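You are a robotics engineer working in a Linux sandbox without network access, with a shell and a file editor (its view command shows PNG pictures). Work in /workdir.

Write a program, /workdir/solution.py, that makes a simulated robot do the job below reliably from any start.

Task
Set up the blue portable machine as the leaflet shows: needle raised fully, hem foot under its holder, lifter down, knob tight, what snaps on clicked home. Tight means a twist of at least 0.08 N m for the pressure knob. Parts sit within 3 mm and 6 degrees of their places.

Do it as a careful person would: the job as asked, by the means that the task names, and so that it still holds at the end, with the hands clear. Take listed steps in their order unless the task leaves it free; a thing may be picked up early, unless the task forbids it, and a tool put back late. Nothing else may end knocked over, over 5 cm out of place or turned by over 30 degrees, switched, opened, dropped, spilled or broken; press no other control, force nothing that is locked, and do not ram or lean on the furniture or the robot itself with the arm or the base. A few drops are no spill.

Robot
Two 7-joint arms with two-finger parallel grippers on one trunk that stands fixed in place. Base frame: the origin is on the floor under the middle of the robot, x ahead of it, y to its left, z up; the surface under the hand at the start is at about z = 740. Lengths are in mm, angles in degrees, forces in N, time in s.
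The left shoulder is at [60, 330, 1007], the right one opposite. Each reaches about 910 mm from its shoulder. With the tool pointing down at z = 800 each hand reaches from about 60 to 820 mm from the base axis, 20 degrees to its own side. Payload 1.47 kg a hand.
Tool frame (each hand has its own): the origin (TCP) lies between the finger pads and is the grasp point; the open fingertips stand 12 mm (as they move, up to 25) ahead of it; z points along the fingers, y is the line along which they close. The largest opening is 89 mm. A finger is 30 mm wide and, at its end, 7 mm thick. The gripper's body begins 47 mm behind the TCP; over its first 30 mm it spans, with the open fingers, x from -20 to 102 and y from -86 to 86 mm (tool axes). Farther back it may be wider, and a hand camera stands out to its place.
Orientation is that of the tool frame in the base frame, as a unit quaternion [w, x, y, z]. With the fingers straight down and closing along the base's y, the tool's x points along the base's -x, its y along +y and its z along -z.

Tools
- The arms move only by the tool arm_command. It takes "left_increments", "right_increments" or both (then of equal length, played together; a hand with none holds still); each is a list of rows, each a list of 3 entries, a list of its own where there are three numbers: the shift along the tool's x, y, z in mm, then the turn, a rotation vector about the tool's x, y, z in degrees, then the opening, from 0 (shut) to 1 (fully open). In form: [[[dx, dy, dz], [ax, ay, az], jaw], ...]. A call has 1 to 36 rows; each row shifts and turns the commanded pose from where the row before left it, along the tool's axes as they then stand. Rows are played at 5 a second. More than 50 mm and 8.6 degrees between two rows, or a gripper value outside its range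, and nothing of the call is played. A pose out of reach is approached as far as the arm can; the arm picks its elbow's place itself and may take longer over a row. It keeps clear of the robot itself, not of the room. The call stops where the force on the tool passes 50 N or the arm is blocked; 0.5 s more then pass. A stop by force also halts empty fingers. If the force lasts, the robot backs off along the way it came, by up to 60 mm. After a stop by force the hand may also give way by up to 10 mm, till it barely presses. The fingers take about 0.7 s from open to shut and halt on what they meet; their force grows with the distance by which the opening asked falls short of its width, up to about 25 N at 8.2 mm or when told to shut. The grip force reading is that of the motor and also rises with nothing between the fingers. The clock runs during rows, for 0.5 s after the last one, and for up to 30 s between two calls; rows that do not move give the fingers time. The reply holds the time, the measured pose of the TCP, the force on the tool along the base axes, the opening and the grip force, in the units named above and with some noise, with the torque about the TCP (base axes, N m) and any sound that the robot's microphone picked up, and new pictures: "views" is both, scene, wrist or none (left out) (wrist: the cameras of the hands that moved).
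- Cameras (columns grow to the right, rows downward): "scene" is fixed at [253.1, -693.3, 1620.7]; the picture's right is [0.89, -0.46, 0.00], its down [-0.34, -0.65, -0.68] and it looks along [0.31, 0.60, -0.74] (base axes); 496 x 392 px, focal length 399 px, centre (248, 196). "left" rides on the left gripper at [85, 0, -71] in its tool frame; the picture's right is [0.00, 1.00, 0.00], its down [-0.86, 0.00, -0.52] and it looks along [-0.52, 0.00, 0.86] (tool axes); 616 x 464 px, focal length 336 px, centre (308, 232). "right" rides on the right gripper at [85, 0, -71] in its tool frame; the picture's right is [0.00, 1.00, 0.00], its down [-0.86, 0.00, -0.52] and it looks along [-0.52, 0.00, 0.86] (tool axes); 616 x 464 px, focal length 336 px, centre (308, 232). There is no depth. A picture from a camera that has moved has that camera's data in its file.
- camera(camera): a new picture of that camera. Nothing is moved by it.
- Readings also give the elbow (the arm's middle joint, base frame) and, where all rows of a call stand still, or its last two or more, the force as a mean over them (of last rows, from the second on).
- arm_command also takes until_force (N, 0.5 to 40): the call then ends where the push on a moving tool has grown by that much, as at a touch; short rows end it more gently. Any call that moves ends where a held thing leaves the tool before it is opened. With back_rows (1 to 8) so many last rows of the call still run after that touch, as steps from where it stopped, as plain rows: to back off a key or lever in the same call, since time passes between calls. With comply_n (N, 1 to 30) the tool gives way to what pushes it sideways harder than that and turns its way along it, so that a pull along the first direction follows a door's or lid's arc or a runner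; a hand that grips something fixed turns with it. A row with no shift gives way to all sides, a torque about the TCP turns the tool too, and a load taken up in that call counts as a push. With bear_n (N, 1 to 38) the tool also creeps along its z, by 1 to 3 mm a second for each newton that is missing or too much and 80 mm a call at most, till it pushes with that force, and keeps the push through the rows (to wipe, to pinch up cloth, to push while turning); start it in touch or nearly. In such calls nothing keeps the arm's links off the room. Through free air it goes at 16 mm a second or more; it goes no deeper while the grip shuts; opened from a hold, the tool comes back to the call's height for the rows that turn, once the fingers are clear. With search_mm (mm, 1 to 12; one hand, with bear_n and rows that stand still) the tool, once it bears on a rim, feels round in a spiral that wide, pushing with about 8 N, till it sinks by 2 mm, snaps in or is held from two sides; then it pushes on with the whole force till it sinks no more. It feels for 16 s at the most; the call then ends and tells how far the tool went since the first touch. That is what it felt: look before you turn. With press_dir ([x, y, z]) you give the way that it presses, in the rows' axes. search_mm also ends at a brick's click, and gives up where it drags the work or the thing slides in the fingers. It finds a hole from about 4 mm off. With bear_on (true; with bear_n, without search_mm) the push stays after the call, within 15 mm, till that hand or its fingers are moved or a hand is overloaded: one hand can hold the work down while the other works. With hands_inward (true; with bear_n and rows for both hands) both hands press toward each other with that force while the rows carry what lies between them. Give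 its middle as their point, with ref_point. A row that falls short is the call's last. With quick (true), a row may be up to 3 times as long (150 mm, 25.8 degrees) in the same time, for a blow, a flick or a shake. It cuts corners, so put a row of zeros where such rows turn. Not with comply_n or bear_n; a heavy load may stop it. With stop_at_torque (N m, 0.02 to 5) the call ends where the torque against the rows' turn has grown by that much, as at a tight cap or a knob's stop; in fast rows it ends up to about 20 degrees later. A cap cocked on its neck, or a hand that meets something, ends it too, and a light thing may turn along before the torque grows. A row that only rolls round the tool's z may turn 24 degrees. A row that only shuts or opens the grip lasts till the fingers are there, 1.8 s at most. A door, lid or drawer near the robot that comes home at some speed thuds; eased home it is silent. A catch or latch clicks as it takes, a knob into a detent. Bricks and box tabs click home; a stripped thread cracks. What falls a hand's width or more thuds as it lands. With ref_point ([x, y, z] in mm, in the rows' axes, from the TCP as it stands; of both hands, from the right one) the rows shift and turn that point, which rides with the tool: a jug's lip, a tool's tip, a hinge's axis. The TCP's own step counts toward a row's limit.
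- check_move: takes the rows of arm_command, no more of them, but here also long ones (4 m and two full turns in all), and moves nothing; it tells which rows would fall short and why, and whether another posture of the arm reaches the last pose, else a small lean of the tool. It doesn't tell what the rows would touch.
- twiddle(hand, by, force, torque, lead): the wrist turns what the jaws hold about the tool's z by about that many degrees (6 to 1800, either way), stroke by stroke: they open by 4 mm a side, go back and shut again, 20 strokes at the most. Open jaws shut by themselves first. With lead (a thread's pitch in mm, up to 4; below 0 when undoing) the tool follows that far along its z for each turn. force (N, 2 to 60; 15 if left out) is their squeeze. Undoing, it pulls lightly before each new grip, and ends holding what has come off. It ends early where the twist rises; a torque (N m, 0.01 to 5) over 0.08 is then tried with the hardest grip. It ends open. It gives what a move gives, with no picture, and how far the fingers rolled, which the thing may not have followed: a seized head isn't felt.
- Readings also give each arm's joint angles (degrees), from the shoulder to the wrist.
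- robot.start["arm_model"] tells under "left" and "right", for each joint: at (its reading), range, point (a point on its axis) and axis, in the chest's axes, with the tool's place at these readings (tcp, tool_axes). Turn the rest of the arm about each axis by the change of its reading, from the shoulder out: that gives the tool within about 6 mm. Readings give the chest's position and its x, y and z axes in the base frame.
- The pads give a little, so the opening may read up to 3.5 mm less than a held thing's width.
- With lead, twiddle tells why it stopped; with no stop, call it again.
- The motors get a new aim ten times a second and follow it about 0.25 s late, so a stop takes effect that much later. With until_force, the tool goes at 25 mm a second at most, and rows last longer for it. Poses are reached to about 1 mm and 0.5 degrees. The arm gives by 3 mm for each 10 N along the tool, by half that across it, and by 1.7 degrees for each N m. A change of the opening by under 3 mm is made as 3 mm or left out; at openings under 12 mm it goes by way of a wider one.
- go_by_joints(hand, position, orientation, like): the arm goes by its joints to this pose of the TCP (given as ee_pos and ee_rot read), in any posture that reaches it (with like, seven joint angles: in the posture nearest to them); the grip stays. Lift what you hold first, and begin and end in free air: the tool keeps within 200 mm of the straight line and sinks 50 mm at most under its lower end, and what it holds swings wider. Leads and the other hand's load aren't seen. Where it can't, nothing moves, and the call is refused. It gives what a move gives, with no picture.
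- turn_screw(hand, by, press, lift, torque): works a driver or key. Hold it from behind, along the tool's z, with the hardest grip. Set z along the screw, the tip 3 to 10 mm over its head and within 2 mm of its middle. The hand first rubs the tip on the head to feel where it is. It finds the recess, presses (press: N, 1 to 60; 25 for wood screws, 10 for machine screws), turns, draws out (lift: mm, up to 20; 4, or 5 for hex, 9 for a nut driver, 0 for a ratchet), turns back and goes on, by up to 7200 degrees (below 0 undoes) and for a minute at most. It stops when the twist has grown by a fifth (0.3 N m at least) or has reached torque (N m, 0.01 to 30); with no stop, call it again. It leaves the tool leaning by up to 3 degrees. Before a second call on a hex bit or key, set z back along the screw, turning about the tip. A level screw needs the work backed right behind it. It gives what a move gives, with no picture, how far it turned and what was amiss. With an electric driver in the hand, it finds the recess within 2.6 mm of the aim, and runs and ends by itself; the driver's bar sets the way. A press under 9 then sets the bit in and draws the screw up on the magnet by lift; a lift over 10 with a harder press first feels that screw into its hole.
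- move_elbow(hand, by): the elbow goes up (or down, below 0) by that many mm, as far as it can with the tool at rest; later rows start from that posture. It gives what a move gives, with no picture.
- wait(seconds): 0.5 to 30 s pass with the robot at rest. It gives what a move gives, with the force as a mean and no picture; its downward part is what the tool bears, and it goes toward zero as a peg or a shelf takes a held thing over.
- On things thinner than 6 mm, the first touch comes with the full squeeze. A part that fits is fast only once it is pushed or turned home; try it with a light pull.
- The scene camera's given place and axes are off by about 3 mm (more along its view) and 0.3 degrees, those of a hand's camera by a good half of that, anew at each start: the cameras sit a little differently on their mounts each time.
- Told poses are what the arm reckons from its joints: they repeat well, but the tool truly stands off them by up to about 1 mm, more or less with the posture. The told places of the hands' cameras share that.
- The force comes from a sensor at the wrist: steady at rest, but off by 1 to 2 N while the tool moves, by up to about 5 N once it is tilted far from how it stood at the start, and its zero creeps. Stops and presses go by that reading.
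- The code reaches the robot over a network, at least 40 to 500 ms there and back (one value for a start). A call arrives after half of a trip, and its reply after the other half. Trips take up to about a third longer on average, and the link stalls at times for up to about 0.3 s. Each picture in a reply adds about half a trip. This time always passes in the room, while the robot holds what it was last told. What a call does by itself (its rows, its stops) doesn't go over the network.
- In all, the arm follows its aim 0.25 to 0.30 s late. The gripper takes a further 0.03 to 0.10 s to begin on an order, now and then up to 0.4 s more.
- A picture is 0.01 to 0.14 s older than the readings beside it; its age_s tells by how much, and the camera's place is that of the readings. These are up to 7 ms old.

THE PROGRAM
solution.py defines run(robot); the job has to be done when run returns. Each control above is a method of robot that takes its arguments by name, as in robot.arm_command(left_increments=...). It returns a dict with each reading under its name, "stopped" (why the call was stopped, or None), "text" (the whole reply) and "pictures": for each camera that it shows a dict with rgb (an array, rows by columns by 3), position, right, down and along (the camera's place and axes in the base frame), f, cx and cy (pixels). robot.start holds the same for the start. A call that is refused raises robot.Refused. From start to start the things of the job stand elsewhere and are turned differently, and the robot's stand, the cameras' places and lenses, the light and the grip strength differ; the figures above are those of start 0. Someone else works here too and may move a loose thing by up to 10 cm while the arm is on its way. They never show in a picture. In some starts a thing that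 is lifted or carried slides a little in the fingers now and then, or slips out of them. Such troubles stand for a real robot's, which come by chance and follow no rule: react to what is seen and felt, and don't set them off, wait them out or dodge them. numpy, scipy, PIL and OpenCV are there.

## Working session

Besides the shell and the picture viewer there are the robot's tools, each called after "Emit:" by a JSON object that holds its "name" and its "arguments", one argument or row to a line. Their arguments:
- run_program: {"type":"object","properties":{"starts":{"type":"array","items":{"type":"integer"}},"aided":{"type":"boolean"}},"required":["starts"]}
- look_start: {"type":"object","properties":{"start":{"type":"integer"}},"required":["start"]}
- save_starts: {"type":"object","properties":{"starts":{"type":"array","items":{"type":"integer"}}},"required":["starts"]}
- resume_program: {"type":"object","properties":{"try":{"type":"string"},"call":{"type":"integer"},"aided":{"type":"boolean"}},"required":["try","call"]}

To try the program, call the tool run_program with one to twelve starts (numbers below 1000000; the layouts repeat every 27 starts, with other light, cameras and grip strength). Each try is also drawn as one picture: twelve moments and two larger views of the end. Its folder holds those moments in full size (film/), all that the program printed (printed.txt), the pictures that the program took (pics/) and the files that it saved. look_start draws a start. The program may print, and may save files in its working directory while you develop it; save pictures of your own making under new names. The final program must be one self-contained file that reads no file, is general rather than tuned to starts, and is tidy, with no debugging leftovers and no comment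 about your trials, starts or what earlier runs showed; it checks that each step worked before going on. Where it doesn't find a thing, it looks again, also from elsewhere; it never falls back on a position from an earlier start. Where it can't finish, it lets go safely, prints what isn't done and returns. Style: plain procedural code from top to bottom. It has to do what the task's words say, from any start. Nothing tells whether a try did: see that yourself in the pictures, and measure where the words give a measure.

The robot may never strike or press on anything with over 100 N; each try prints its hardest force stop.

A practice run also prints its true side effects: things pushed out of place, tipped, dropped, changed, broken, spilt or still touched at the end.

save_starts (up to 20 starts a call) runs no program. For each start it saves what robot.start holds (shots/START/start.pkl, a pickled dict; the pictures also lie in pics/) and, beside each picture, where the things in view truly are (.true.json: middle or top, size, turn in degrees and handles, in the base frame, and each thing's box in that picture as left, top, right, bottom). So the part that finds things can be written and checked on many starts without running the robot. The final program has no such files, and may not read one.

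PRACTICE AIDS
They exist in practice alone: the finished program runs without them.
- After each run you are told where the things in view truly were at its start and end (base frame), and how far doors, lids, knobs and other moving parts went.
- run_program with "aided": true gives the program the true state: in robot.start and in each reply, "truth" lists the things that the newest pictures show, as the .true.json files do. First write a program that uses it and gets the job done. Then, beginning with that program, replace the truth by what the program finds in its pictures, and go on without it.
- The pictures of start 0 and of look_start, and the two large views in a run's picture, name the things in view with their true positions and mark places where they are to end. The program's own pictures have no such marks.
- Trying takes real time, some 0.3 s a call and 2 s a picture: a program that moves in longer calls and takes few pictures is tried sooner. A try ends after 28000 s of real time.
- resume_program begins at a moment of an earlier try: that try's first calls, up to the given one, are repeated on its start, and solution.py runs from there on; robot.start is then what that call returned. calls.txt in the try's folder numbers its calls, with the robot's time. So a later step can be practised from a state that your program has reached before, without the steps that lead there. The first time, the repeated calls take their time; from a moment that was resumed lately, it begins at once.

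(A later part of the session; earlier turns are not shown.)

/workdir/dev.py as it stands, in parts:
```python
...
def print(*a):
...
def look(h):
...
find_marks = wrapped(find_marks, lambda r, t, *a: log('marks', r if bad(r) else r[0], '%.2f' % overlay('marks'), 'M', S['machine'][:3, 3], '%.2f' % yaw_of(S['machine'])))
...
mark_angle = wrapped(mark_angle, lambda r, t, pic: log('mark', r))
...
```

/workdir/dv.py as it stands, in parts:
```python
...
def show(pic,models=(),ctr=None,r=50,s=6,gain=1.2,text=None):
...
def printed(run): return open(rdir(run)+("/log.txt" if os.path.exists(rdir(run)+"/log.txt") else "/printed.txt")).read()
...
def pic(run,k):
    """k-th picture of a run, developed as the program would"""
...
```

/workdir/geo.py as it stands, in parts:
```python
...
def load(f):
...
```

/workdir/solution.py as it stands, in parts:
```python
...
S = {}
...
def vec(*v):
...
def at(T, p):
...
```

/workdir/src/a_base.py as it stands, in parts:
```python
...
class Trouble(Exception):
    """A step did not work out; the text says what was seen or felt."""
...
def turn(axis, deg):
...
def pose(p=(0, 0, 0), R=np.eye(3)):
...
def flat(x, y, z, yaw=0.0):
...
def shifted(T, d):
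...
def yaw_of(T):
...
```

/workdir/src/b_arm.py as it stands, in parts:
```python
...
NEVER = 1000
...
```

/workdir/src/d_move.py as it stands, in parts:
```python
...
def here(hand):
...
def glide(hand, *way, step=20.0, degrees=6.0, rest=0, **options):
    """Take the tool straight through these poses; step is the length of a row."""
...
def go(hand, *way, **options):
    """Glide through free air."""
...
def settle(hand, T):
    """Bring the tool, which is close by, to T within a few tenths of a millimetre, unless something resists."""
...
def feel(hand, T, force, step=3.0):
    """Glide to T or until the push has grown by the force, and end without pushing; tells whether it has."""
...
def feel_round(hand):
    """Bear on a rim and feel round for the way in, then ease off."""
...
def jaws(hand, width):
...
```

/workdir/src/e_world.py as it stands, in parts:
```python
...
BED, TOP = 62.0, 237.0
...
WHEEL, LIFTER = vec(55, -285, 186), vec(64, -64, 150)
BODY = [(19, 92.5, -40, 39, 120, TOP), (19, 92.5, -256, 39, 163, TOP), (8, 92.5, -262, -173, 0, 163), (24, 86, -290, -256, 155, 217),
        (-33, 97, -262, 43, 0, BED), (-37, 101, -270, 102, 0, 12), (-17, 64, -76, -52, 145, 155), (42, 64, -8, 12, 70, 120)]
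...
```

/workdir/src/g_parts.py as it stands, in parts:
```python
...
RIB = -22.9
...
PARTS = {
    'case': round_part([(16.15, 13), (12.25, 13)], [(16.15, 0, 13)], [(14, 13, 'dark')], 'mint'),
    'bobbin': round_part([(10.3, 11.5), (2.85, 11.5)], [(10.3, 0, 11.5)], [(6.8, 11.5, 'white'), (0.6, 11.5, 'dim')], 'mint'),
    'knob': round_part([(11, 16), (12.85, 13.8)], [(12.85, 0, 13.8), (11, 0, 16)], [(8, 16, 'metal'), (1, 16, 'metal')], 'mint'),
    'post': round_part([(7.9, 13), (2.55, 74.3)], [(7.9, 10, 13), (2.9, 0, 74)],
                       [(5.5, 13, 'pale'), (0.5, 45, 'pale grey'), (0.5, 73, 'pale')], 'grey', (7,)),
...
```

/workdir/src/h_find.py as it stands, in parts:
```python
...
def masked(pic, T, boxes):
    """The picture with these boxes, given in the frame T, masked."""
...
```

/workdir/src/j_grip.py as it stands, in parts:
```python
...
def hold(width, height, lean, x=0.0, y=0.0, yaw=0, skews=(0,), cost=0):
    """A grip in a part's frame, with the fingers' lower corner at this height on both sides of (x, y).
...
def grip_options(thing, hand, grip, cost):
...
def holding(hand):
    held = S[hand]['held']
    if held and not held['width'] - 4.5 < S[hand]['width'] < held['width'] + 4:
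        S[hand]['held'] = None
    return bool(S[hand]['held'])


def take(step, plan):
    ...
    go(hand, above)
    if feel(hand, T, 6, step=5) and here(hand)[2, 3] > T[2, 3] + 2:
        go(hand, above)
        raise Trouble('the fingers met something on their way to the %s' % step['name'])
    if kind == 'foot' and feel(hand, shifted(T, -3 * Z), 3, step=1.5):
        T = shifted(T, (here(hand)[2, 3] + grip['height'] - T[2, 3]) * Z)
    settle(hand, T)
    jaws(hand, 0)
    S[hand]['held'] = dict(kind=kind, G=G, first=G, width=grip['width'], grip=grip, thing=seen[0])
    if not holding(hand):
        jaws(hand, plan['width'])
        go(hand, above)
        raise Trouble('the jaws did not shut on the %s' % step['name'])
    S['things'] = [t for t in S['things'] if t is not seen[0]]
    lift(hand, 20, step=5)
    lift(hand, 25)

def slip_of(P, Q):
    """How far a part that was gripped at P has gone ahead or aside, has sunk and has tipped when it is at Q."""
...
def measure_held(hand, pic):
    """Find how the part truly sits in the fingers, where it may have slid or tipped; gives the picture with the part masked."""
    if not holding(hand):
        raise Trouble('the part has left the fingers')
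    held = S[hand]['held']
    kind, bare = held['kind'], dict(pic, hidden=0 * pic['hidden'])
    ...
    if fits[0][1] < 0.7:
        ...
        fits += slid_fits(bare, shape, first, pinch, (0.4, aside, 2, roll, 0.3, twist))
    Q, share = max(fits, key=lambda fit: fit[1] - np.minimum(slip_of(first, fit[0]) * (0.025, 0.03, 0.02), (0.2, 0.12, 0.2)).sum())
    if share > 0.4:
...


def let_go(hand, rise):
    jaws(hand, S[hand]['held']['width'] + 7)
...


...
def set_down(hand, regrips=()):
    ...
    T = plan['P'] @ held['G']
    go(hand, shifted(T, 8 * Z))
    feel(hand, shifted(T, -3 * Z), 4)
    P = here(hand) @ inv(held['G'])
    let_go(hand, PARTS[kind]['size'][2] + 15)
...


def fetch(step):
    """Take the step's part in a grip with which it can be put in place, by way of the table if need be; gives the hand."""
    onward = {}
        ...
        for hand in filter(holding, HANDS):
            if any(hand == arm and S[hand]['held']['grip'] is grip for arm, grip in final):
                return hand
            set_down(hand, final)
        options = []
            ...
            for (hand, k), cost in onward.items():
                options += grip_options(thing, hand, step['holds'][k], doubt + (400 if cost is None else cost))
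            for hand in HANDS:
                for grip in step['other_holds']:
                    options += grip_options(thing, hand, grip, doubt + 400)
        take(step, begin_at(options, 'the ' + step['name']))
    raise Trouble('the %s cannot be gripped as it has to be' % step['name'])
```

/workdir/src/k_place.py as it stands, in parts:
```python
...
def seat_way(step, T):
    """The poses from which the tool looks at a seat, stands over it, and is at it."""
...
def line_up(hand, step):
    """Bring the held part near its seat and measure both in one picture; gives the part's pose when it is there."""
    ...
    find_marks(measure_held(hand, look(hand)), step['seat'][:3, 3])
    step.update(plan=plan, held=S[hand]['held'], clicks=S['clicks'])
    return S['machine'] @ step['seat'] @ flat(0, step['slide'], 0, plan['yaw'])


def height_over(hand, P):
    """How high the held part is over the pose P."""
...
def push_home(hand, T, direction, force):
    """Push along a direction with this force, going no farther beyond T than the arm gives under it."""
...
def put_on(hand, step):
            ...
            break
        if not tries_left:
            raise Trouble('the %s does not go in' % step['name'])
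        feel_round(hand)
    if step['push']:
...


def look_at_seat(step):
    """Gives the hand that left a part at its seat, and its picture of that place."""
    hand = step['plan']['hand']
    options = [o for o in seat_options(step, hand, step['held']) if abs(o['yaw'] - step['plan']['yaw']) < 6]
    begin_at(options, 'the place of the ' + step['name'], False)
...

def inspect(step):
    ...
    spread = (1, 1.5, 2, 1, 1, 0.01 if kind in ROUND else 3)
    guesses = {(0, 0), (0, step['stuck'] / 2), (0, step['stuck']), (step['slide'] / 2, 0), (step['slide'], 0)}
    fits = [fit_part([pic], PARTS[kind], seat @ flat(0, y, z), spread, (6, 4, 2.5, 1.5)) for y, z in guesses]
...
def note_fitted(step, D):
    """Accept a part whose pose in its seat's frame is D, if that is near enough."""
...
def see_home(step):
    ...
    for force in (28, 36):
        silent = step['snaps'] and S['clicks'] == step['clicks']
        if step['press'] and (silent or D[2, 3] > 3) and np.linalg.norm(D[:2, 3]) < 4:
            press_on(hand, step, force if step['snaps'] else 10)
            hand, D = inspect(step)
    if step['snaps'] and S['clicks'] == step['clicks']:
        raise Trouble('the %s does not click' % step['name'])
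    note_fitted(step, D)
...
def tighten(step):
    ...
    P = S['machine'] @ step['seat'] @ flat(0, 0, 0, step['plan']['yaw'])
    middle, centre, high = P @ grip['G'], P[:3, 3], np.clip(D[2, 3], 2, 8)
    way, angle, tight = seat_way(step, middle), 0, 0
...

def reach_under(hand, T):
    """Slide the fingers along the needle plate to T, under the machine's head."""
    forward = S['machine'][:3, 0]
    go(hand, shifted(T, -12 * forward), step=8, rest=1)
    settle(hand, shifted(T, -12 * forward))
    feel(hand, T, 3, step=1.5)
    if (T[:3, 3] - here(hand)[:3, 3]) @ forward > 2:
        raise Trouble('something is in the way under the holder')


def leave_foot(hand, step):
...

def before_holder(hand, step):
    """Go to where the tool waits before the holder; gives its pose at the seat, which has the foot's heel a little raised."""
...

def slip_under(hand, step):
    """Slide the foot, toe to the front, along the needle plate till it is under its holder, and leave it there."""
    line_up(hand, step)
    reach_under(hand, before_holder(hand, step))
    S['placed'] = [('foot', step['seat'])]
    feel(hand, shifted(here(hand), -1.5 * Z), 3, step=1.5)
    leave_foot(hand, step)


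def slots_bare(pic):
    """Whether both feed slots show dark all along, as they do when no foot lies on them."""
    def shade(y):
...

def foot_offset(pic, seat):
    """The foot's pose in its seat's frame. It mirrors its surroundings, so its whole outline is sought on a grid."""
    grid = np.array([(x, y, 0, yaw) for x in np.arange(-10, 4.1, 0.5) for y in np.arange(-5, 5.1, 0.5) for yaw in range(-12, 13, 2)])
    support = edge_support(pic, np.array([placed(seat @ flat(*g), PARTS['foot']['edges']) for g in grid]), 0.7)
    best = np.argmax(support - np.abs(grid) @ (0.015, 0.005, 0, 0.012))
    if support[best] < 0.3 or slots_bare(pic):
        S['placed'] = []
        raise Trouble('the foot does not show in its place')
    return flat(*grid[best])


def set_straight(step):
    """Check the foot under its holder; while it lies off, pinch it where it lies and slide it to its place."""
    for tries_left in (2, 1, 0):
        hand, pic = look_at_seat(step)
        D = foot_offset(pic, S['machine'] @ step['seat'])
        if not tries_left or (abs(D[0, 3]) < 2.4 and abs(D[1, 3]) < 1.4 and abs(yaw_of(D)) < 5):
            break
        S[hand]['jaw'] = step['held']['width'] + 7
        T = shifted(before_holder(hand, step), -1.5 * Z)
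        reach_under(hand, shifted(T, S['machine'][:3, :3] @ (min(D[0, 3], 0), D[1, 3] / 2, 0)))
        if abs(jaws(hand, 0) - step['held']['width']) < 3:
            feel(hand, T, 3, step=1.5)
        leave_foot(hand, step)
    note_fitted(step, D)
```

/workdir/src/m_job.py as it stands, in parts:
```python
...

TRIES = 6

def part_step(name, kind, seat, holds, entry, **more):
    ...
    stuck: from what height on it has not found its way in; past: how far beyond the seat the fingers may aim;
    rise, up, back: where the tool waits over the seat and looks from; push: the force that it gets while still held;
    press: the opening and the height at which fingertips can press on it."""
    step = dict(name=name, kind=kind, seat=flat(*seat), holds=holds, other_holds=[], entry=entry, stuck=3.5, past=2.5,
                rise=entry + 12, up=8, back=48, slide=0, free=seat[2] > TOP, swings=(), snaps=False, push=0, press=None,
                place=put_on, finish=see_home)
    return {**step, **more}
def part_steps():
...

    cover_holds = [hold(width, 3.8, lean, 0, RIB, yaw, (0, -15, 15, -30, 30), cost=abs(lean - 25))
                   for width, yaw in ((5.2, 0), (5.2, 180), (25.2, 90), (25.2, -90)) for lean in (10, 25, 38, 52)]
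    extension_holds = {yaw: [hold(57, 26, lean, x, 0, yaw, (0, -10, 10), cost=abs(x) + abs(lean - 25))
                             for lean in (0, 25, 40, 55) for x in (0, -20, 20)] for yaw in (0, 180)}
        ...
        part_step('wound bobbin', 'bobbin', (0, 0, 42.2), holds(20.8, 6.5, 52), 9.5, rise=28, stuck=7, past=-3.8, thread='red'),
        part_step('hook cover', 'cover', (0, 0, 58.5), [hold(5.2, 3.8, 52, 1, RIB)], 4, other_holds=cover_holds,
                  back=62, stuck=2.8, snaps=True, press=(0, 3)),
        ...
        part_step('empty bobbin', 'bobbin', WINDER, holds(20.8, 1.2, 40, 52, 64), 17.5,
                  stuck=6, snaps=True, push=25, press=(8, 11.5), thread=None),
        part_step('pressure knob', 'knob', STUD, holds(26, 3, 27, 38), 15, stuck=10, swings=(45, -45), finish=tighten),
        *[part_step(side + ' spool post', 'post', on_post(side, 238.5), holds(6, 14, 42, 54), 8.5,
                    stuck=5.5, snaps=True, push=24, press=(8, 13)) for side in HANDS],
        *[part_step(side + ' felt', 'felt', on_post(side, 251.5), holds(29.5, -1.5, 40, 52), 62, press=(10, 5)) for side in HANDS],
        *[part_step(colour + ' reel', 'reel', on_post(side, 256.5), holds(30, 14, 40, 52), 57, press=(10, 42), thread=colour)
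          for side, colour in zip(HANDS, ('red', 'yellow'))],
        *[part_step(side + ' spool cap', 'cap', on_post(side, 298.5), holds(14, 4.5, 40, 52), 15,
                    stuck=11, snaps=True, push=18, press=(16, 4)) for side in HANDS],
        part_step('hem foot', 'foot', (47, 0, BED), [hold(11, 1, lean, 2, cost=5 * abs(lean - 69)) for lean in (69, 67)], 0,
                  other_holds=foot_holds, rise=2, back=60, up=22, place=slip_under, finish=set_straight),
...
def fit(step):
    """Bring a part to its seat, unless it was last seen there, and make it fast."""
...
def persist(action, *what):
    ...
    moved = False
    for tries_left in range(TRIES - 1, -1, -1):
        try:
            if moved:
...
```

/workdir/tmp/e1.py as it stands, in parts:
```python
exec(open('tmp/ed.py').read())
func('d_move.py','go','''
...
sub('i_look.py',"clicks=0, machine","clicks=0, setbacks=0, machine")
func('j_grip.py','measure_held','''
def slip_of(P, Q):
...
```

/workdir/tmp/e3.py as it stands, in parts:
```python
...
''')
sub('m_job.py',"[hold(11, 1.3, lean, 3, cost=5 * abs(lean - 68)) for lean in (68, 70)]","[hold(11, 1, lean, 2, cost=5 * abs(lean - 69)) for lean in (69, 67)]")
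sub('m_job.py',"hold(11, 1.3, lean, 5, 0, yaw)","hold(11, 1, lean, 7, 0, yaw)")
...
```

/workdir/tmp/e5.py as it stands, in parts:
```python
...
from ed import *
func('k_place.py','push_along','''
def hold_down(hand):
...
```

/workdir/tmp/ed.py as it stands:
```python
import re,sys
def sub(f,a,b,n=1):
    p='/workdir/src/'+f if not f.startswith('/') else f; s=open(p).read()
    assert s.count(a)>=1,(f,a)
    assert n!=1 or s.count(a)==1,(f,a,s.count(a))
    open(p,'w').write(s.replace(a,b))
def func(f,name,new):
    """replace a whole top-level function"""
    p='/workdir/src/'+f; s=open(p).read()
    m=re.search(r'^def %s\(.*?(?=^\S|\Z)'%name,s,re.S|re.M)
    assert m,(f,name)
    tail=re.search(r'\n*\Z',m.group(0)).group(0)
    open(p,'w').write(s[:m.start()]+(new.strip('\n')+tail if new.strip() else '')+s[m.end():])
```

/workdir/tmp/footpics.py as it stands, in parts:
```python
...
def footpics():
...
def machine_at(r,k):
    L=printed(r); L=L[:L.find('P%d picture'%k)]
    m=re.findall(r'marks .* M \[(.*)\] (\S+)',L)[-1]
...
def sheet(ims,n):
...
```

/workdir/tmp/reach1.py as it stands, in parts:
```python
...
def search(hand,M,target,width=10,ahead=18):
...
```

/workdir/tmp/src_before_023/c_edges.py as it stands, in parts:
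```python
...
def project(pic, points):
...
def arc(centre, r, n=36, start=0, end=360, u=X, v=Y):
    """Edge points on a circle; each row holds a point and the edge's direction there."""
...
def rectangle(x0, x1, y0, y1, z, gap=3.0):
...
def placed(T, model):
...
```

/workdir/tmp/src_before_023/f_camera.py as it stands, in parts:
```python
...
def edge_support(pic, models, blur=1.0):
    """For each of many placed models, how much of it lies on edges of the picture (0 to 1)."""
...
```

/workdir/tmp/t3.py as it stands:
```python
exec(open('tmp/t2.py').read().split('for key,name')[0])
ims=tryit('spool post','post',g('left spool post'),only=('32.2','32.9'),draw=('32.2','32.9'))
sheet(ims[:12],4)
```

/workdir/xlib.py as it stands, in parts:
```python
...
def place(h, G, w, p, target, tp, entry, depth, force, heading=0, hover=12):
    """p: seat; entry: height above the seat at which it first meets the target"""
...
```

View /workdir/tmp/o.png

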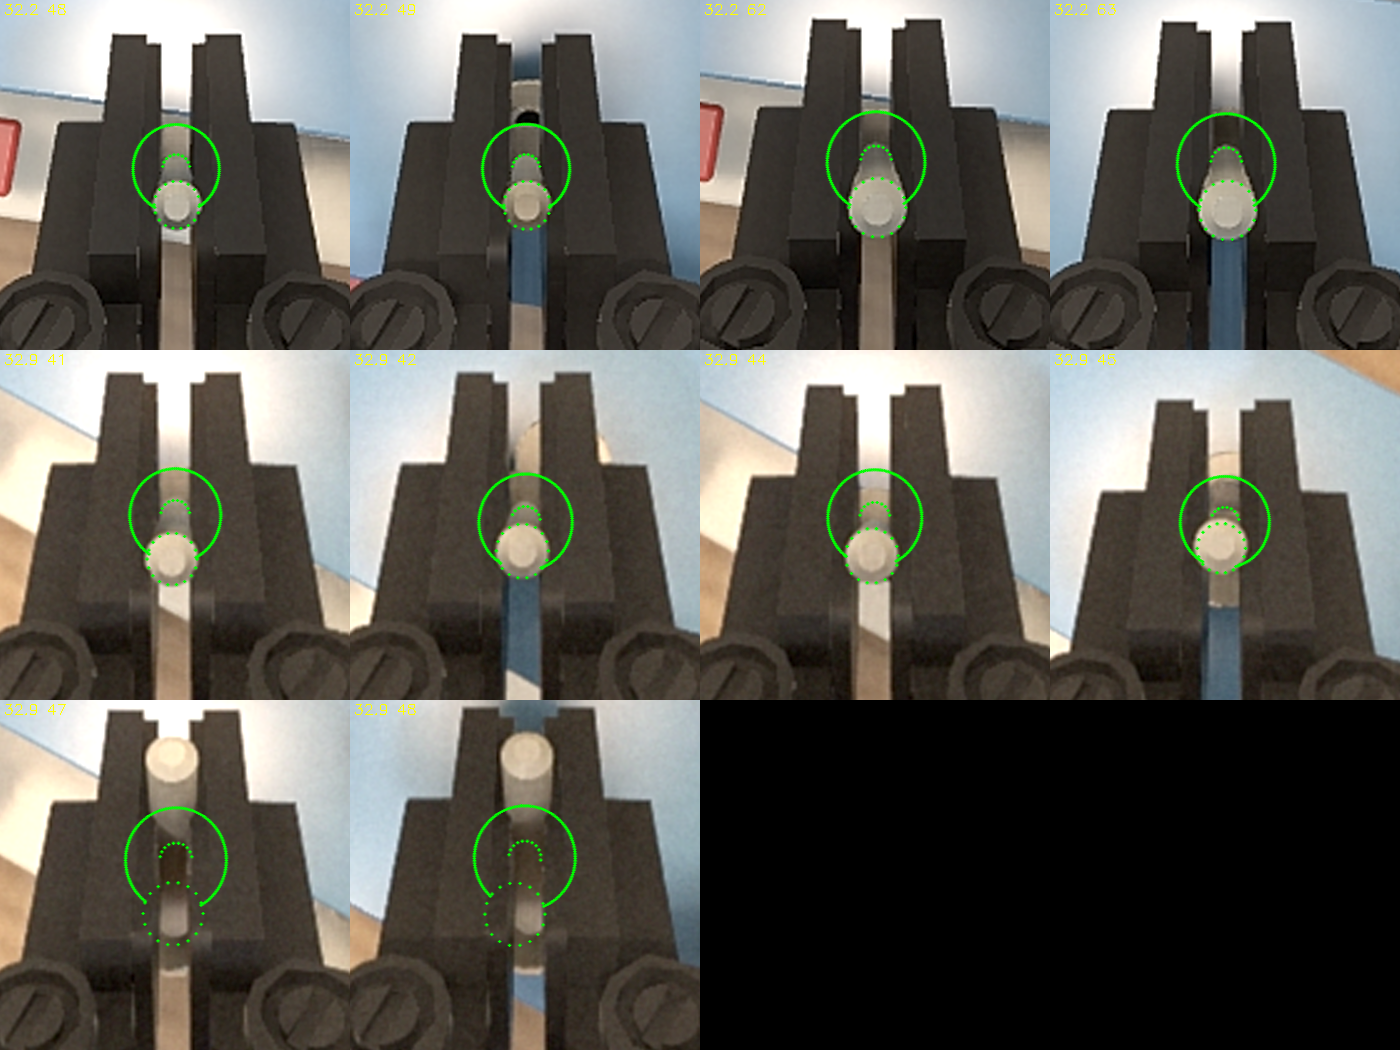

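```bash
cd /workdir; grep -h "search_mm" runs/0[23]*/log.txt | sed 's/.*search_mm=4//' | sed 's/[0-9.-]\+/N/g' | sort | uniq -c | sort -rn | cut -c1-330 | head; python3 lg.py 32.13 772 792 | cut -c1-170
```

```text
     16  the left tool went since the first touch: [N, N, N] | stopped in row N (left hand): it sank and bears again, or is held from two sides
      7  the right tool went since the first touch: [N, N, N] | stopped in row N (right hand): it sank and bears again, or is held from two sides
      7  the right tool went since the first touch: [N, N, N] | heard: snap | stopped in row N (right hand): it sank and bears again, or is held from two sides
      7  the left tool went since the first touch: [N, N, N]
      4  the right tool went since the first touch: [N, N, N]
      3  the left tool went since the first touch: [N, N, N] | heard: snap | stopped in row N (left hand): it sank and bears again, or is held from two sides
 #772 P91 picture left w 10.8
held moved [-0.1 0. 0.2 -0. -0. -0.] 0.69
marks [0.3 -0. 0.1 -0.2] 0.77 M [644.4 84.3 740.1] -0.65
 #773 t1473 l [661.8 83.8 827.4] F [0.1 -1.1 0.7] tz -0.02 w 10.8 
 #774 t1474 l [661.6 83.6 827.6] F [0.1 -1. 0.9] tz -0.03 w 10.8 
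 #775 t1476 l [662.1 84.4 827.4] F [0.1 -0.8 0.6] tz -0.02 w 10.8 
 #776 t1477 l [662. 84. 827.4] F [-0.2 -0.9 0.7] tz -0.01 w 10.8 
 #777 t1480 l [671. 83.8 827.9] F [-0.9 -1. 0.9] tz -0.02 w 10.8 until_force=3 stopped in row 8 (left hand): touch
 #778 t1482 l [642.8 84. 834.] F [0. -0.6 0.8] tz -0.02 w 10.8 until_force=10 
 #779 t1485 l [616.4 85.4 849.8] F [0.2 -0.7 0.5] tz -0.01 w 10.8 until_force=10 
!! Trying again: something is in the way under the holder
begin_at the place of the hem foot 0.1s ('left', 'cost 62', 'head 0 lean 66', [43, 42, -2, 124, 47, -55, -10])
 #780 t1486 l [616.7 85.7 849.8] F [0.2 -0.9 0.9] tz -0.02 w 10.8 
 #781 P92 picture left w 10.8
held moved [0. 0. 0.4 -0. -0.1 -0.] 0.71
marks [-0.7 -0.1 0.5 0.1] 0.83 M [643.7 84.1 740.5] -0.53
 #782 t1489 l [642.7 84.2 833.3] F [0.2 -1. 0.6] tz -0.02 w 10.8 
 #783 t1490 l [642.6 84. 833.6] F [0.1 -0.8 0.7] tz -0.02 w 10.8 
 #784 P93 picture left w 10.8
held moved [-0.2 0. 0. -0. -0. -0.] 0.78
marks [0.4 0.3 0.4 -0.1] 0.83 M [644.1 84.5 740.4] -0.65
 #785 t1492 l [662.1 84.6 827.2] F [0. -0.8 0.8] tz -0.02 w 10.8 
 #786 t1494 l [661.9 84.4 827.4] F [0.1 -0.9 0.5] tz -0.01 w 10.8 
 #787 t1496 l [670.6 83.9 827.4] F [-0.1 -1. 0.5] tz -0.02 w 10.8 until_force=3 stopped in row 8 (left hand): touch
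 #788 t1499 l [642.5 84.1 834.3] F [0.1 -1.2 0.6] tz -0.01 w 10.8 until_force=10 
 #789 t1501 l [616.8 85.6 849.6] F [0.3 -0.8 0.7] tz -0.02 w 10.8 until_force=10 
!! Trying again: something is in the way under the holder
begin_at the place of the hem foot 0.1s ('left', 'cost 64', 'head 0 lean 66', [43, 42, -2, 123, 47, -55, -10])
 #790 t1503 l [617.1 85.7 849.6] F [0.2 -0.9 0.7] tz -0.01 w 10.8 
 #791 P94 picture left w 10.8
held moved [0.1 -0. 0.2 0. -0. 0.] 0.60
marks [0. -0.4 0.3 0.] 0.82 M [644.1 84. 740.3] -0.64
 #792 t1505 l [643.4 84.2 832.7] F [0. -0.9 0.3] tz -0.02 w 10.8 
```

```bash
cd /workdir; python3 - <<'EOF'
import json,glob
seen=set()
for f in sorted(glob.glob('shots/0/**/*.true.json',recursive=True)):
    d=json.load(open(f))
    for t in (d if isinstance(d,list) else d.get('things',d)):
        s=json.dumps(t)
        if any(k in s for k in ('holder','needle','foot','machine"')) and t['name'] not in seen:
            seen.add(t['name']); t.pop('box',None); print(json.dumps(t)[:420])
EOF
ls runs/032_start0 | grep -v dbg | grep -v state; grep -c . runs/032_start0/printed.txt; tail -c 2500 runs/032_start0/printed.txt
```

```text
{"name": "bobbin case", "centre": [637.0, 330.0, 750.0], "size": [33.0, 33.0, 13.0], "yaw": -69.0, "tilt": 0, "foot_top_z": [744.0, 757.0]}
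{"name": "wound bobbin", "centre": [652.0, 260.0, 750.0], "size": [21.0, 20.0, 12.0], "yaw": -69.0, "tilt": 0, "foot_top_z": [744.0, 755.0]}
{"name": "bed extension", "centre": [412.0, -81.0, 765.0], "size": [57.0, 130.0, 50.0], "yaw": 164.0, "tilt": 0, "foot_top_z": [740.0, 790.0]}
{"name": "rolled hem foot", "centre": [566.0, 304.0, 758.0], "size": [15.0, 37.0, 5.0], "yaw": -69.0, "tilt": 0, "foot_top_z": [756.0, 761.0]}
{"name": "spool felt", "centre": [559.0, -401.0, 754.0], "size": [30.0, 29.0, 5.0], "yaw": -67.0, "tilt": 0, "foot_top_z": [752.0, 757.0]}
{"name": "cotton reel", "centre": [675.0, -353.0, 765.0], "size": [30.0, 29.0, 42.0], "yaw": -67.0, "tilt": 0, "foot_top_z": [744.0, 786.0]}
{"name": "hook cover", "centre": [853.0, 69.0, 746.0], "size": [73.0, 48.0, 12.0], "yaw": -155.0, "tilt": 0, "foot_top_z": [740.0, 752.0]}
{"name": "unwound bobbin", "centre": [596.0, 239.0, 750.0], "size": [21.0, 20.0, 12.0], "yaw": -69.0, "tilt": 0, "foot_top_z": [744.0, 755.0]}
{"name": "pressure knob", "centre": [707.0, 263.0, 752.0], "size": [26.0, 26.0, 16.0], "yaw": -69.0, "tilt": 0, "foot_top_z": [744.0, 760.0]}
{"name": "spool post", "centre": [730.0, -330.0, 784.0], "size": [16.0, 16.0, 75.0], "yaw": -67.0, "tilt": 0, "foot_top_z": [747.0, 822.0]}
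{"name": "spool cap", "centre": [616.0, -377.0, 751.0], "size": [32.0, 30.0, 14.0], "yaw": -67.0, "tilt": 0, "foot_top_z": [744.0, 758.0]}
calls.txt
film
film.png
log.txt
pics
printed.txt
solution.py
0
```

```bash
cd /workdir; python3 - <<'EOF'
import json,glob
seen=set()
for f in sorted(glob.glob('shots/*/**/*.true.json',recursive=True)):
    d=json.load(open(f))
    for t in (d if isinstance(d,list) else d.get('things',d)):
        if t['name'] not in seen:
            seen.add(t['name']); t.pop('box',None)
            if len(seen)>11: print(f[:9],json.dumps(t)[:420])
EOF
cat > tmp/t4.py <<'EOF'
exec(open('tmp/footpics.py').read())
ims=[]
for r in ('32.13','32.0'):
    for x in footpics():
        if x[0]==r and x[2] in('held','foot'): last=x
        if x[0]==r and x[2]=='held': lh=x
    for x in (lh,last)[:1+(r=='32.0')]:
        p=pic(r,x[1]); M=machine_at(r,x[1])
        models=[placed(M,rectangle(42,64,-8,12,70,2))]
        ims.append(show(p,models,ctr=project(p,at(M,(40,0,68))),r=80,s=3,text='%s %d'%x[:2]))
sheet(ims,3)
EOF
python3 tmp/t4.py
```

```text
shots/0/p {"name": "balance wheel", "centre": [698.0, -239.0, 926.0], "handles": [[698.0, -239.0, 926.0]], "moves": "turns", "axis": [0.0, -1.0, 0.0], "pivot": [698.0, -239.0, 926.0], "now": -0.0, "shut_open": [0.0, 200.0]}
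shots/1/p {"name": "foot lifter", "centre": [611.0, 23.0, 890.0], "handles": [[589.0, 21.0, 890.0]], "moves": "turns", "axis": [0.0, -1.0, 0.0], "pivot": [657.0, 26.0, 890.0], "now": 0.1, "shut_open": [0.0, 50.0]}
shots/14/ {"name": "brass bush", "centre": [555.0, -677.0, 749.0], "size": [18.0, 17.0, 10.0], "yaw": -90.0, "tilt": 0, "foot_top_z": [744.0, 754.0]}
```

View /workdir/tmp/o.png

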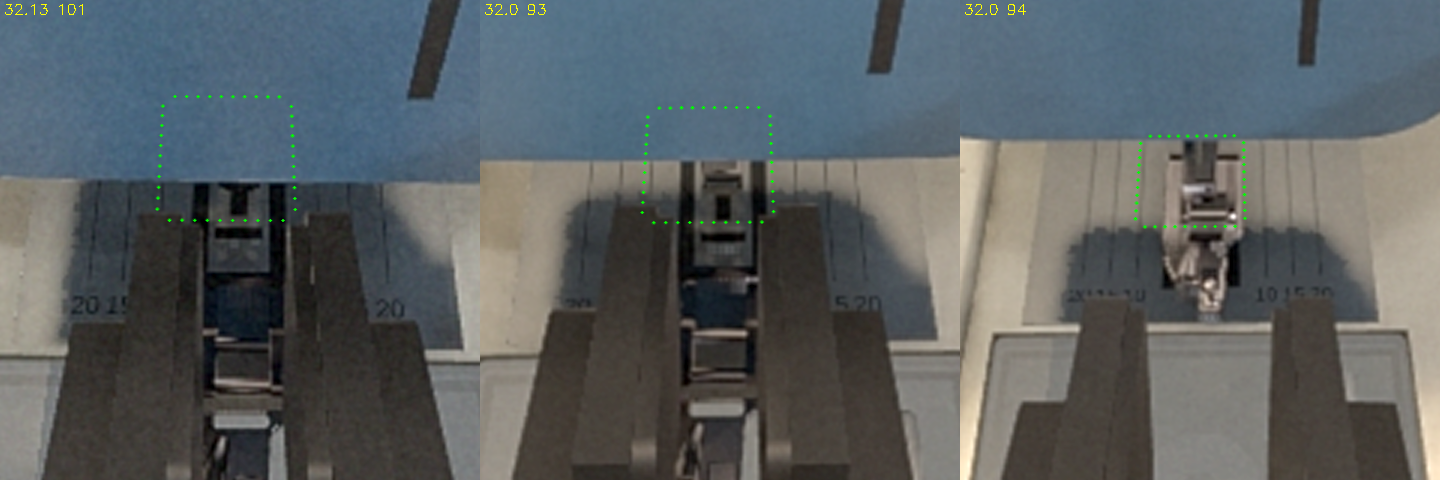

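```bash
cd /workdir; cat > tmp/e2.py <<'EOF'
exec(open('tmp/ed.py').read())
sub('j_grip.py',"fit[1] - np.minimum(slip_of(first, fit[0]) * (0.025, 0.03, 0.02), (0.2, 0.12, 0.2)).sum())","fit[1] - min(np.minimum(slip_of(first, fit[0]) * 0.03, 0.12).sum(), 0.27))")
sub('j_grip.py',"""    go(hand, shifted(T, 8 * Z))
    feel(hand, shifted(T, -3 * Z), 4)
""","""    go(hand, shifted(T, 22 * Z))
    feel(hand, shifted(T, -(sunk(held) + 3) * Z), 4)
""")
sub('j_grip.py','''def let_go(hand, rise):''','''def sunk(held):
    """How far the held part seems to have slid down since it was gripped."""
    return max(0, held['G'][2, 3] - held['first'][2, 3])


def let_go(hand, rise):''')
sub('j_grip.py','''            if any(hand == arm and S[hand]['held']['grip'] is grip for arm, grip in final):
                return hand
''','''            held = S[hand]['held']
            if step['topples'] or (not held['tried'] and any(hand == arm and held['grip'] is grip for arm, grip in final)):
                held['tried'] = True
                return hand
''')
sub('j_grip.py',"grip=grip, thing=seen[0])","grip=grip, thing=seen[0], tried=False)")
sub('j_grip.py','''by way of the table if need be; gives the hand."""''','''and give the hand that has it.

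    It goes by way of the table if it cannot be gripped so where it lies, or if it did not go in as it is held."""''')
sub('j_grip.py',"""                    options += grip_options(thing, hand, grip, doubt + 400)
""","""                    options += grip_options(thing, hand, grip, doubt + 400)
""")
sub('j_grip.py',"doubt + (400 if cost is None else cost))","doubt + ((NEVER if step['topples'] else 400) if cost is None else cost))")

sub('k_place.py',"step.update(plan=plan, held=S[hand]['held'], clicks=S['clicks'])","step.update(plan=plan, grip=S[hand]['held']['grip'], clicks=S['clicks'])")
func('k_place.py','put_on','''
def gauge(hand, step, P):
    """Learn by touch how low the held part hangs, by standing it on the machine's top before its seat P."""
    held, start = S[hand]['held'], here(hand)
    spot = shifted(P, (TOP - step['seat'][2, 3]) * Z - 21 * S['machine'][:3, 0])
    T = spot @ held['G']
    go(hand, shifted(T, (start[2, 3] - T[2, 3]) * Z))
    if feel(hand, shifted(T, -(sunk(held) + 2) * Z), 3, step=2):
        held['G'] = shifted(held['G'], height_over(hand, spot) * Z)
    go(hand, shifted(spot @ held['G'], step['rise'] * Z), shifted(P @ held['G'], step['rise'] * Z), step=8)


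def silent(step):
    """Whether a part that snaps on has not done so yet."""
    return step['snaps'] and S['clicks'] == step['clicks']


def put_on(hand, step):
    """Lower the held part to its seat, feeling for the way in if it lands on a rim; push it home and leave it there."""
    P, held = line_up(hand, step), S[hand]['held']
    go(hand, shifted(P @ held['G'], step['rise'] * Z), rest=1)
    measure_held(hand, look(hand))
    if step['topples'] and (sunk(held) > 2.5 or S['setbacks']):
        gauge(hand, step, P)
    T = P @ held['G']
    go(hand, shifted(T, step['rise'] * Z), step=8)
    if not feel(hand, shifted(T, (step['entry'] + 3) * Z), 6):
        settle(hand, shifted(T, (step['entry'] + 3) * Z))
    S['placed'] = [(step['kind'], step['seat'] @ flat(0, step['slide'], 0))]
    for tries_left in (2, 1, 0):
        feel(hand, shifted(here(hand), (-step['past'] - sunk(held) - height_over(hand, P)) * Z), 6)
        if height_over(hand, P) < step['stuck'] or (step['snaps'] and not silent(step)):
            break
        if not tries_left:
            raise Trouble('the %s does not go in' % step['name'])
        feel_round(hand)
    for k, force in enumerate(step['push']):
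        if not k or silent(step):
            push_home(hand, shifted(T, -sunk(held) * Z), -Z, force)
    if step['topples'] and silent(step):
        raise Trouble('the %s does not click' % step['name'])
    let_go(hand, step['rise'] - height_over(hand, P) + sunk(held))
    go(hand, seat_way(step, T)[0])
''')
sub('k_place.py',"step['held']","step['grip']",n=9)
sub('k_place.py',"half, width, grip = step['swings'][0], step['grip']['width'], step['grip']['grip']","half, width = step['swings'][0], step['grip']['width']")
sub('k_place.py',"P @ grip['G'], P[:3, 3]","P @ step['grip']['G'], P[:3, 3]")
sub('k_place.py','''        silent = step['snaps'] and S['clicks'] == step['clicks']
        if step['press'] and (silent or D''','''        if step['press'] and (silent(step) or D''')
sub('k_place.py',"    if step['snaps'] and S['clicks'] == step['clicks']:\n        raise","    if silent(step):\n        raise")
sub('k_place.py',"(0, step['stuck'] / 2), (0, step['stuck']), (step","(0, min(step['stuck'], 11) / 2), (0, min(step['stuck'], 11)), (step")

func('k_place.py','reach_under','''
def reach_under(hand, T):
    """Slide the fingers along the needle plate to T, under the machine's head."""
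    forward = S['machine'][:3, 0]
    go(hand, shifted(T, -12 * forward), step=8, rest=1)
    settle(hand, shifted(T, -12 * forward))
    slide_to(hand, T)
    if (T[:3, 3] - here(hand)[:3, 3]) @ forward > 3.5:
        raise Trouble('something is in the way under the holder')
''')
sub('k_place.py','''def reach_under(''','''def slide_to(hand, T):
    """Go gently to T; at a touch, come back a little and get into line with it."""
    forward = S['machine'][:3, 0]
    if feel(hand, T, 3, step=1.5):
        short = (T[:3, 3] - here(hand)[:3, 3]) @ forward
        T = shifted(T, -(short + 0.7) * forward)
        glide(hand, T, rest=1)
    settle(hand, T)


def reach_under(''')
func('k_place.py','before_holder','''
def before_holder(hand, step, G):
    """Go to where the tool waits before the holder."""
    seat = S['machine'] @ step['seat']
    S[hand]['way'] = [here(hand), shifted(seat @ G, 7 * Z - 32 * seat[:3, 0])]
    go(hand, S[hand]['way'][1], rest=1)
''')
func('k_place.py','slip_under','''
def slip_under(hand, step):
    """Slide the foot under its holder, toe to the front and heel raised so that the fingers clear the thumb screw, and leave it there."""
    line_up(hand, step)
    held = S[hand]['held']
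    before_holder(hand, step, held['G'])
    find_marks(measure_held(hand, look(hand)), step['seat'][:3, 3])
    reach_under(hand, S['machine'] @ step['seat'] @ pose((-0.8, 0, 2.4), turn(Y, -7)) @ held['G'])
    S['placed'] = [('foot', step['seat'])]
    leave_foot(hand, step)
''')
func('k_place.py','foot_offset','''
def foot_offset(pic, seat):
    """The foot's pose in its seat's frame. It mirrors its surroundings, so its whole outline is sought on a grid."""
    def best(grid):
        support = edge_support(pic, np.array([placed(seat @ flat(*g), PARTS['foot']['edges']) for g in grid]), 0.7)
        k = np.argmax(support - np.minimum(np.abs(grid) @ (0.015, 0.005, 0, 0.012), 0.17))
        return grid[k], support[k]

    offset, support = best(np.array([(x, y, 0, yaw) for x in np.arange(-14, 10.1, 0.5) for y in np.arange(-7, 7.1, 0.5) for yaw in range(-24, 25, 2)]))
    if support < 0.3 or slots_bare(pic):
        S['placed'] = []
        raise Trouble('the foot does not show in its place')
    return flat(*offset)
''')
func('k_place.py','set_straight','''
def set_straight(step):
    """Check the foot under its holder; while it lies off, pinch it where it lies and slide it to its place."""
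    width = step['grip']['width']
    G = hold(width, 1.2, 76, 2)['G']
    for tries_left in (3, 2, 1, 0):
        hand, pic = look_at_seat(step)
        find_marks(masked(pic, S['machine'] @ step['seat'], [(-24, 24, -11, 11, 0, 5)]), step['seat'][:3, 3])
        D = foot_offset(pic, S['machine'] @ step['seat'])
        if np.all(np.abs([D[0, 3], D[1, 3], yaw_of(D)]) < ((2.1, 1.3, 4.5) if tries_left else (2.6, 1.8, 5))):
            return note_fitted(step, D)
        if tries_left:
            S[hand]['jaw'] = width + 6 + 2 * abs(D[1, 3])
            before_holder(hand, step, G)
            seat = S['machine'] @ step['seat']
            reach_under(hand, seat @ flat(min(D[0, 3], -0.8), 0, 0) @ G)
            if abs(jaws(hand, 0) - width) < 3:
                slide_to(hand, seat @ flat(-0.8 - np.clip(D[0, 3], 0, 8), 0, 0) @ G)
            leave_foot(hand, step)
    raise Trouble('the foot is not quite in its place')
''')
sub('m_job.py',"TRIES = 6","TRIES = 9")
sub('m_job.py',"snaps=False, push=0, press=None,\n                place","snaps=False, push=(), press=None,\n                topples=False, place")
sub('m_job.py',"push: the force that it gets while still held;\n    press: the opening and the height at which fingertips can press on it.","push: the forces that it gets while still held;\n    press: the opening and the height at which fingertips can press on it; topples: it may be let go only once it is fast.")
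sub('m_job.py',"push=25,","push=(25,),")
sub('m_job.py',"push=24, press=(8, 13))","push=(25, 31, 37), press=(8, 13), topples=True)")
sub('m_job.py',"push=18,","push=(18,),")
sub('m_job.py',"62, press=(10, 5))","62, stuck=25, press=(10, 5))")
sub('m_job.py',"57, press=(10, 42)","57, stuck=25, press=(10, 42)")
sub('m_job.py',"(47, 0, BED)","(46.2, 0, BED)")
sub('m_job.py',"cost=5 * abs(lean - 69)","cost=15 * abs(lean - 69)")
sub('m_job.py','''    cover_holds = [hold(width, 3.8, lean, 0, RIB, yaw, (0, -15, 15, -30, 30), cost=abs(lean - 25))
                   for width, yaw in ((5.2, 0), (5.2, 180), (25.2, 90), (25.2, -90)) for lean in (10, 25, 38, 52)]
''','''    cover_holds = [hold(5.2, 4.4, lean, 0, RIB, yaw, (0, -15, 15, -30, 30), cost=abs(lean - 25)) for yaw in (0, 180) for lean in (10, 25, 38, 52)]
    cover_holds += [hold(25.2, 4.4, lean, 0, RIB, yaw + skew, cost=abs(lean - 25) + 3 * abs(skew) + 20)
                    for yaw in (90, -90) for skew in (0, -13, 13, -26, 26) for lean in (10, 25, 38, 52)]
''')
sub('m_job.py',"[hold(5.2, 3.8, 52, 1, RIB)]","[hold(5.2, 4.4, 52, 1, RIB)]")
sub('m_job.py','''    for tries_left in range(TRIES - 1, -1, -1):
        try:''','''    for S['setbacks'] in range(TRIES):
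        try:''')
sub('m_job.py',"            if not tries_left:\n                raise\n","            if S['setbacks'] == TRIES - 1:\n                raise\n")
EOF
python3 tmp/e2.py && python3 tmp/t3.py | cut -c1-80; grep -n "step\['grip'\]" src/k_place.py | cut -c1-170
```

```text
32.2 48 42 [  0.2  -0.1 -18.4  -0.   -0.1   0. ] 1.00 0.2s  [ 6.5  0.1 -9.6  0. 
32.2 49 42 [  0.2  -0.  -16.7   0.   -0.1  -0. ] 1.00 0.2s  [-0.   0.2 -0.2 -0.1
32.2 62 41 [-0.1  0.   0.1  0.   0.3 -0. ] 0.79 0.0s  [-0.1 -0.  -0.2  0.   0.2 
32.2 63 41 [ 0.  -0.   0.1  0.   0.3 -0. ] 0.82 0.0s  [ 0.  -0.  -0.3 -0.   0.3 
32.9 41 41 [ -0.2  -0.  -14.7  -0.   -0.1   0. ] 0.82 0.2s  [-0.  -0.  -0.  -0. 
32.9 42 41 [ -1.5  -0.1 -11.1  -0.1   1.8   0. ] 0.83 0.2s  [-0.6 -0.4 -0.2  0.1
32.9 44 41 [ 1.8  0.  -9.7  0.  -0.1 -0. ] 0.85 0.2s  [-0.4 -0.2 -0.   0.1  0.  
32.9 45 41 [  3.2   0.  -17.3  -0.1   0.   -0. ] 0.59 0.2s  [ 0.1 -0.2 -0.1  0. 
32.9 47 41 [-9.3  0.1 -8.9  0.  17.9 -0. ] 0.97 0.2s  [ 6.9  0.  -9.1 -0.  -7.9 
32.9 48 41 [-6.9  0.1 -9.4  0.  16.  -0. ] 0.75 0.2s  [ 0.  -0.   0.1  0.  -0.  
84:    options = [o for o in seat_options(step, hand, step['grip']) if abs(o['yaw'] - step['plan']['yaw']) < 6]
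86:    if S[hand]['jaw'] < step['grip']['width']:
123:    S[hand]['jaw'] = step['grip']['width'] + 7
124:    go(hand, seat_way(step, S['machine'] @ step['seat'] @ flat(0, 0, 0, step['plan']['yaw']) @ step['grip']['G'])[0])
153:    half, width = step['swings'][0], step['grip']['width']
155:    middle, centre, high = P @ step['grip']['G'], P[:3, 3], np.clip(D[2, 3], 2, 8)
231:    jaws(hand, step['grip']['width'] + 4)
280:    width = step['grip']['width']
```

```bash
cd /workdir; cat > tmp/e3.py <<'EOF'
exec(open('tmp/ed.py').read())
func('k_place.py','foot_offset','''
def foot_offset(pic, seat):
    """The foot's pose in its seat's frame. It mirrors its surroundings, so its whole outline is sought on a grid."""
    shifts = np.array([(x, y, 0) for x in np.arange(-14, 10.1, 0.5) for y in np.arange(-7, 7.1, 0.5)])
    moves, found = np.c_[shifts @ seat[:3, :3].T, 0 * shifts][:, None], []
    for yaw in range(-24, 25, 2):
        support = edge_support(pic, placed(seat @ flat(0, 0, 0, yaw), PARTS['foot']['edges']) + moves, 0.7)
        score = support - np.minimum(np.abs(shifts) @ (0.015, 0.005, 0) + 0.012 * abs(yaw), 0.17)
        found.append((score.max(), support[score.argmax()], flat(*shifts[score.argmax()], yaw)))
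    _, support, D = max(found, key=lambda f: f[0])
    if support < 0.3 or slots_bare(pic):
        S['placed'] = []
        raise Trouble('the foot does not show in its place')
    return D
''')
EOF
python3 tmp/e3.py; cat > tmp/t4.py <<'EOF'
exec(open('tmp/footpics.py').read())
import time
S['placed']=[]
for x in footpics():
    if x[2]=='foot':
        p=pic(x[0],x[1]); M=S['machine']=machine_at(x[0],x[1]); p=masked(p,M,BODY[:1]); t=time.time()
        S['fitted']=[('cover',flat(0,0,58.5)),('extension',flat(33,71.5,12))]
        try:
            m=find_marks(masked(p,M@flat(46.2,0,BED),[(-24, 24, -11, 11, 0, 5)]),vec(46.2,0,BED))
            D=foot_offset(p,S['machine']@flat(46.2,0,BED)); print(x[0],x[1],D[:2,3],round(yaw_of(D)),'%.1fs'%(time.time()-t),x[3],m[0],'%.2f'%m[1])
        except Trouble as e: print(x[0],x[1],e,x[3])
EOF
python3 tmp/t4.py
```

```text
Traceback (most recent call last):
  File "/workdir/tmp/t4.py", line 6, in <module>
    p=pic(x[0],x[1]); M=S['machine']=machine_at(x[0],x[1]); p=masked(p,M,BODY[:1]); t=time.time()
                                     ~~~~~~~~~~^^^^^^^^^^^
  File "<string>", line 21, in machine_at
IndexError: list index out of range
```

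```bash
cd /workdir; sed -i "s/    if x\[2\]=='foot':/    if x[2]=='foot' and int(x[0].split('.')[0])>=28:/" tmp/t4.py; python3 tmp/t4.py
```

```text
Traceback (most recent call last):
  File "/workdir/tmp/t4.py", line 6, in <module>
    p=pic(x[0],x[1]); M=S['machine']=machine_at(x[0],x[1]); p=masked(p,M,BODY[:1]); t=time.time()
                                     ~~~~~~~~~~^^^^^^^^^^^
  File "<string>", line 21, in machine_at
IndexError: list index out of range
```

```bash
cd /workdir; sed -i "s/>=28:/>=30:/" tmp/t4.py; python3 tmp/t4.py
```

```text
Traceback (most recent call last):
  File "/workdir/tmp/t4.py", line 6, in <module>
    p=pic(x[0],x[1]); M=S['machine']=machine_at(x[0],x[1]); p=masked(p,M,BODY[:1]); t=time.time()
                                     ~~~~~~~~~~^^^^^^^^^^^
  File "<string>", line 21, in machine_at
IndexError: list index out of range
```

```bash
cd /workdir; sed -i "s/L\[:L.find('P%d picture'%k)\]/L[:L.find(' P%d picture'%k)]/; s/m=re.findall(r'marks .\* M \\\\\[(.\*)\\\\\] (\\\\S+)',L)\[-1\]/m=re.findall(r'marks .* M \\\\[(.*)\\\\] (\\\\S+)',L)[-1]/" tmp/footpics.py; python3 - <<'EOF'
exec(open('/workdir/tmp/footpics.py').read())
fp=[x for x in footpics() if x[2]=='foot']
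print([(x[0],x[1]) for x in fp])
for x in fp:
    try: machine_at(x[0],x[1])
    except Exception as e: print('bad',x[:2])
EOF
```

```text
[('31.12', 0), ('31.12', 1), ('32.0', 94), ('32.14', 96), ('32.14', 97), ('32.16', 97), ('32.8', 107), ('32.8', 108), ('32.8', 109)]
bad ('31.12', 0)
bad ('31.12', 1)
```

```bash
cd /workdir; sed -i "s/>=30:/>=32:/" tmp/t4.py; python3 tmp/t4.py; grep -h "^mark " runs/03[02]*/log.txt | tr '\n' ' ' | cut -c1-300; grep -h "begin_at the wheel" runs/03[02]*/log.txt | cut -c1-70
```

```text
32.0 94 [-1. -1.] 2 0.8s foot offset [-1. -1.  0.  0.  0.  0.] [ 0.51  0.19  0.42 -0.14] 0.68
32.14 96 [0. 2.] 0 0.8s foot offset [-0.5  2.5  0.   0.   0.   2. ] [-0.2  -0.14  0.3   0.36] 0.75
32.14 97 [-1.5  0. ] 0 0.8s foot offset [-2.  0.  0.  0.  0.  0.] [ 0.29 -0.03  0.54  0.29] 0.73
32.16 97 [0.  1.5] -2 0.8s foot offset [-0.5  1.   0.   0.   0.   0. ] [ 0.5  -0.12  0.36 -0.03] 0.49
32.8 107 [0.  1.5] 2 0.8s foot offset [0.  1.5 0.  0.  0.  0. ] [ 0.06 -0.26  0.4   0.21] 0.81
32.8 108 [1. 2.] 0 0.8s foot offset [0. 2. 0. 0. 0. 0.] [ 0.15 -0.14  0.6   0.28] 0.80
32.8 109 [0.5 3. ] 0 0.8s foot offset [0.  2.5 0.  0.  0.  2. ] [ 0.13 -0.07  0.47  0.29] 0.81
mark 332.5802151148025 mark 12.648356668475685 mark 56.54492065450519 mark 100.12034780828658 mark 88.74153307416852 mark 330.8122008480569 mark 9.670350284679115 mark 52.18475618413945 mark 99.37827810146314 mark 89.56609757519992 mark 331.6796731900072 mark 9.501651225860954 mark 51.99286913065453
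begin_at the wheel 0.2s ('right', 'cost 9', 'head -63 lean 30', [6.0, 
begin_at the wheel 0.2s ('right', 'cost 9', 'head -63 lean 29', [6.0, 
begin_at the wheel 0.2s ('right', 'cost 9', 'head -63 lean 29', [7.0, 
begin_at the wheel 0.2s ('right', 'cost 9', 'head -63 lean 30', [7.0, 
begin_at the wheel 1.4s ('right', 'cost 106', 'head -45 lean 95', [56.
begin_at the wheel 1.0s ('right', 'cost 46', 'head -63 lean 30', [-18.
begin_at the wheel 1.7s ('right', 'cost 91', 'head -45 lean 89', [74.0
begin_at the wheel 1.2s ('right', 'cost 82', 'head -57 lean 39', [52.0
begin_at the wheel 1.4s ('right', 'cost 108', 'head -44 lean 95', [69.
begin_at the wheel 1.4s ('right', 'cost 82', 'head -57 lean 39', [53.0
```

```bash
cd /workdir; cat > tmp/t5.py <<'EOF'
exec(open('tmp/footpics.py').read())
rows=[];ims=[]
for d in sorted(glob.glob('runs/03[02]_*')):
    r='%d.%s'%(int(d[5:8]),d.split('start')[1]); L=printed(r).split('\n')
    ks=[int(re.search(r'P(\d+) pic',L[i-1]).group(1)) for i,l in enumerate(L) if l.startswith('mark ')]
    if not ks: continue
    ps=[pic(r,k) for k in ks]; M=S['machine']=machine_at(r,ks[0])
    out=[]
    for y in (-285,-287,-289,-291,-293):
        WHEEL[1]=y; out.append([round(mark_angle(ps[0])),round(mark_angle(ps[-1]))])
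    WHEEL[1]=-285
    lean=[round(np.degrees(np.arctan2(p['tool'][0,2],-p['tool'][2,2]))) for p in (ps[0],ps[-1])]
    print(r,round(M[0,3]),lean,out)
    if r in('32.0','32.16','30.4'):
        for p in (ps[0],ps[-1]):
            ms=[placed(M,arc(vec(55,y,186),rr,40,u=X,v=Z)) for y,rr in((-285,29),(-289,25))]
            ims.append(show(p,ms,r=110,s=1.6,text=r))
sheet(ims,3)
EOF
python3 tmp/t5.py
```

```text
30.12 591 [-5, 19] [[333, 89], [340, 90], [347, 92], [354, 94], [1, 96]]
30.4 592 [-5, 24] [[331, 90], [337, 91], [344, 94], [351, 96], [358, 98]]
30.6 593 [-5, 22] [[332, 90], [338, 92], [345, 94], [352, 96], [359, 98]]
30.7 593 [-5, 23] [[334, 89], [340, 91], [347, 93], [354, 96], [1, 98]]
32.0 641 [60, 93] [[350, 89], [352, 96], [354, 103], [357, 110], [360, 117]]
32.1 592 [-5, 21] [[336, 90], [342, 92], [349, 94], [357, 96], [4, 98]]
32.13 644 [55, 91] [[345, 90], [348, 97], [350, 104], [353, 111], [356, 118]]
32.14 642 [5, 40] [[330, 91], [336, 94], [344, 97], [351, 101], [358, 104]]
32.16 641 [60, 92] [[348, 91], [350, 97], [352, 104], [355, 111], [358, 118]]
32.8 642 [5, 35] [[334, 91], [340, 94], [347, 97], [354, 100], [1, 103]]
```

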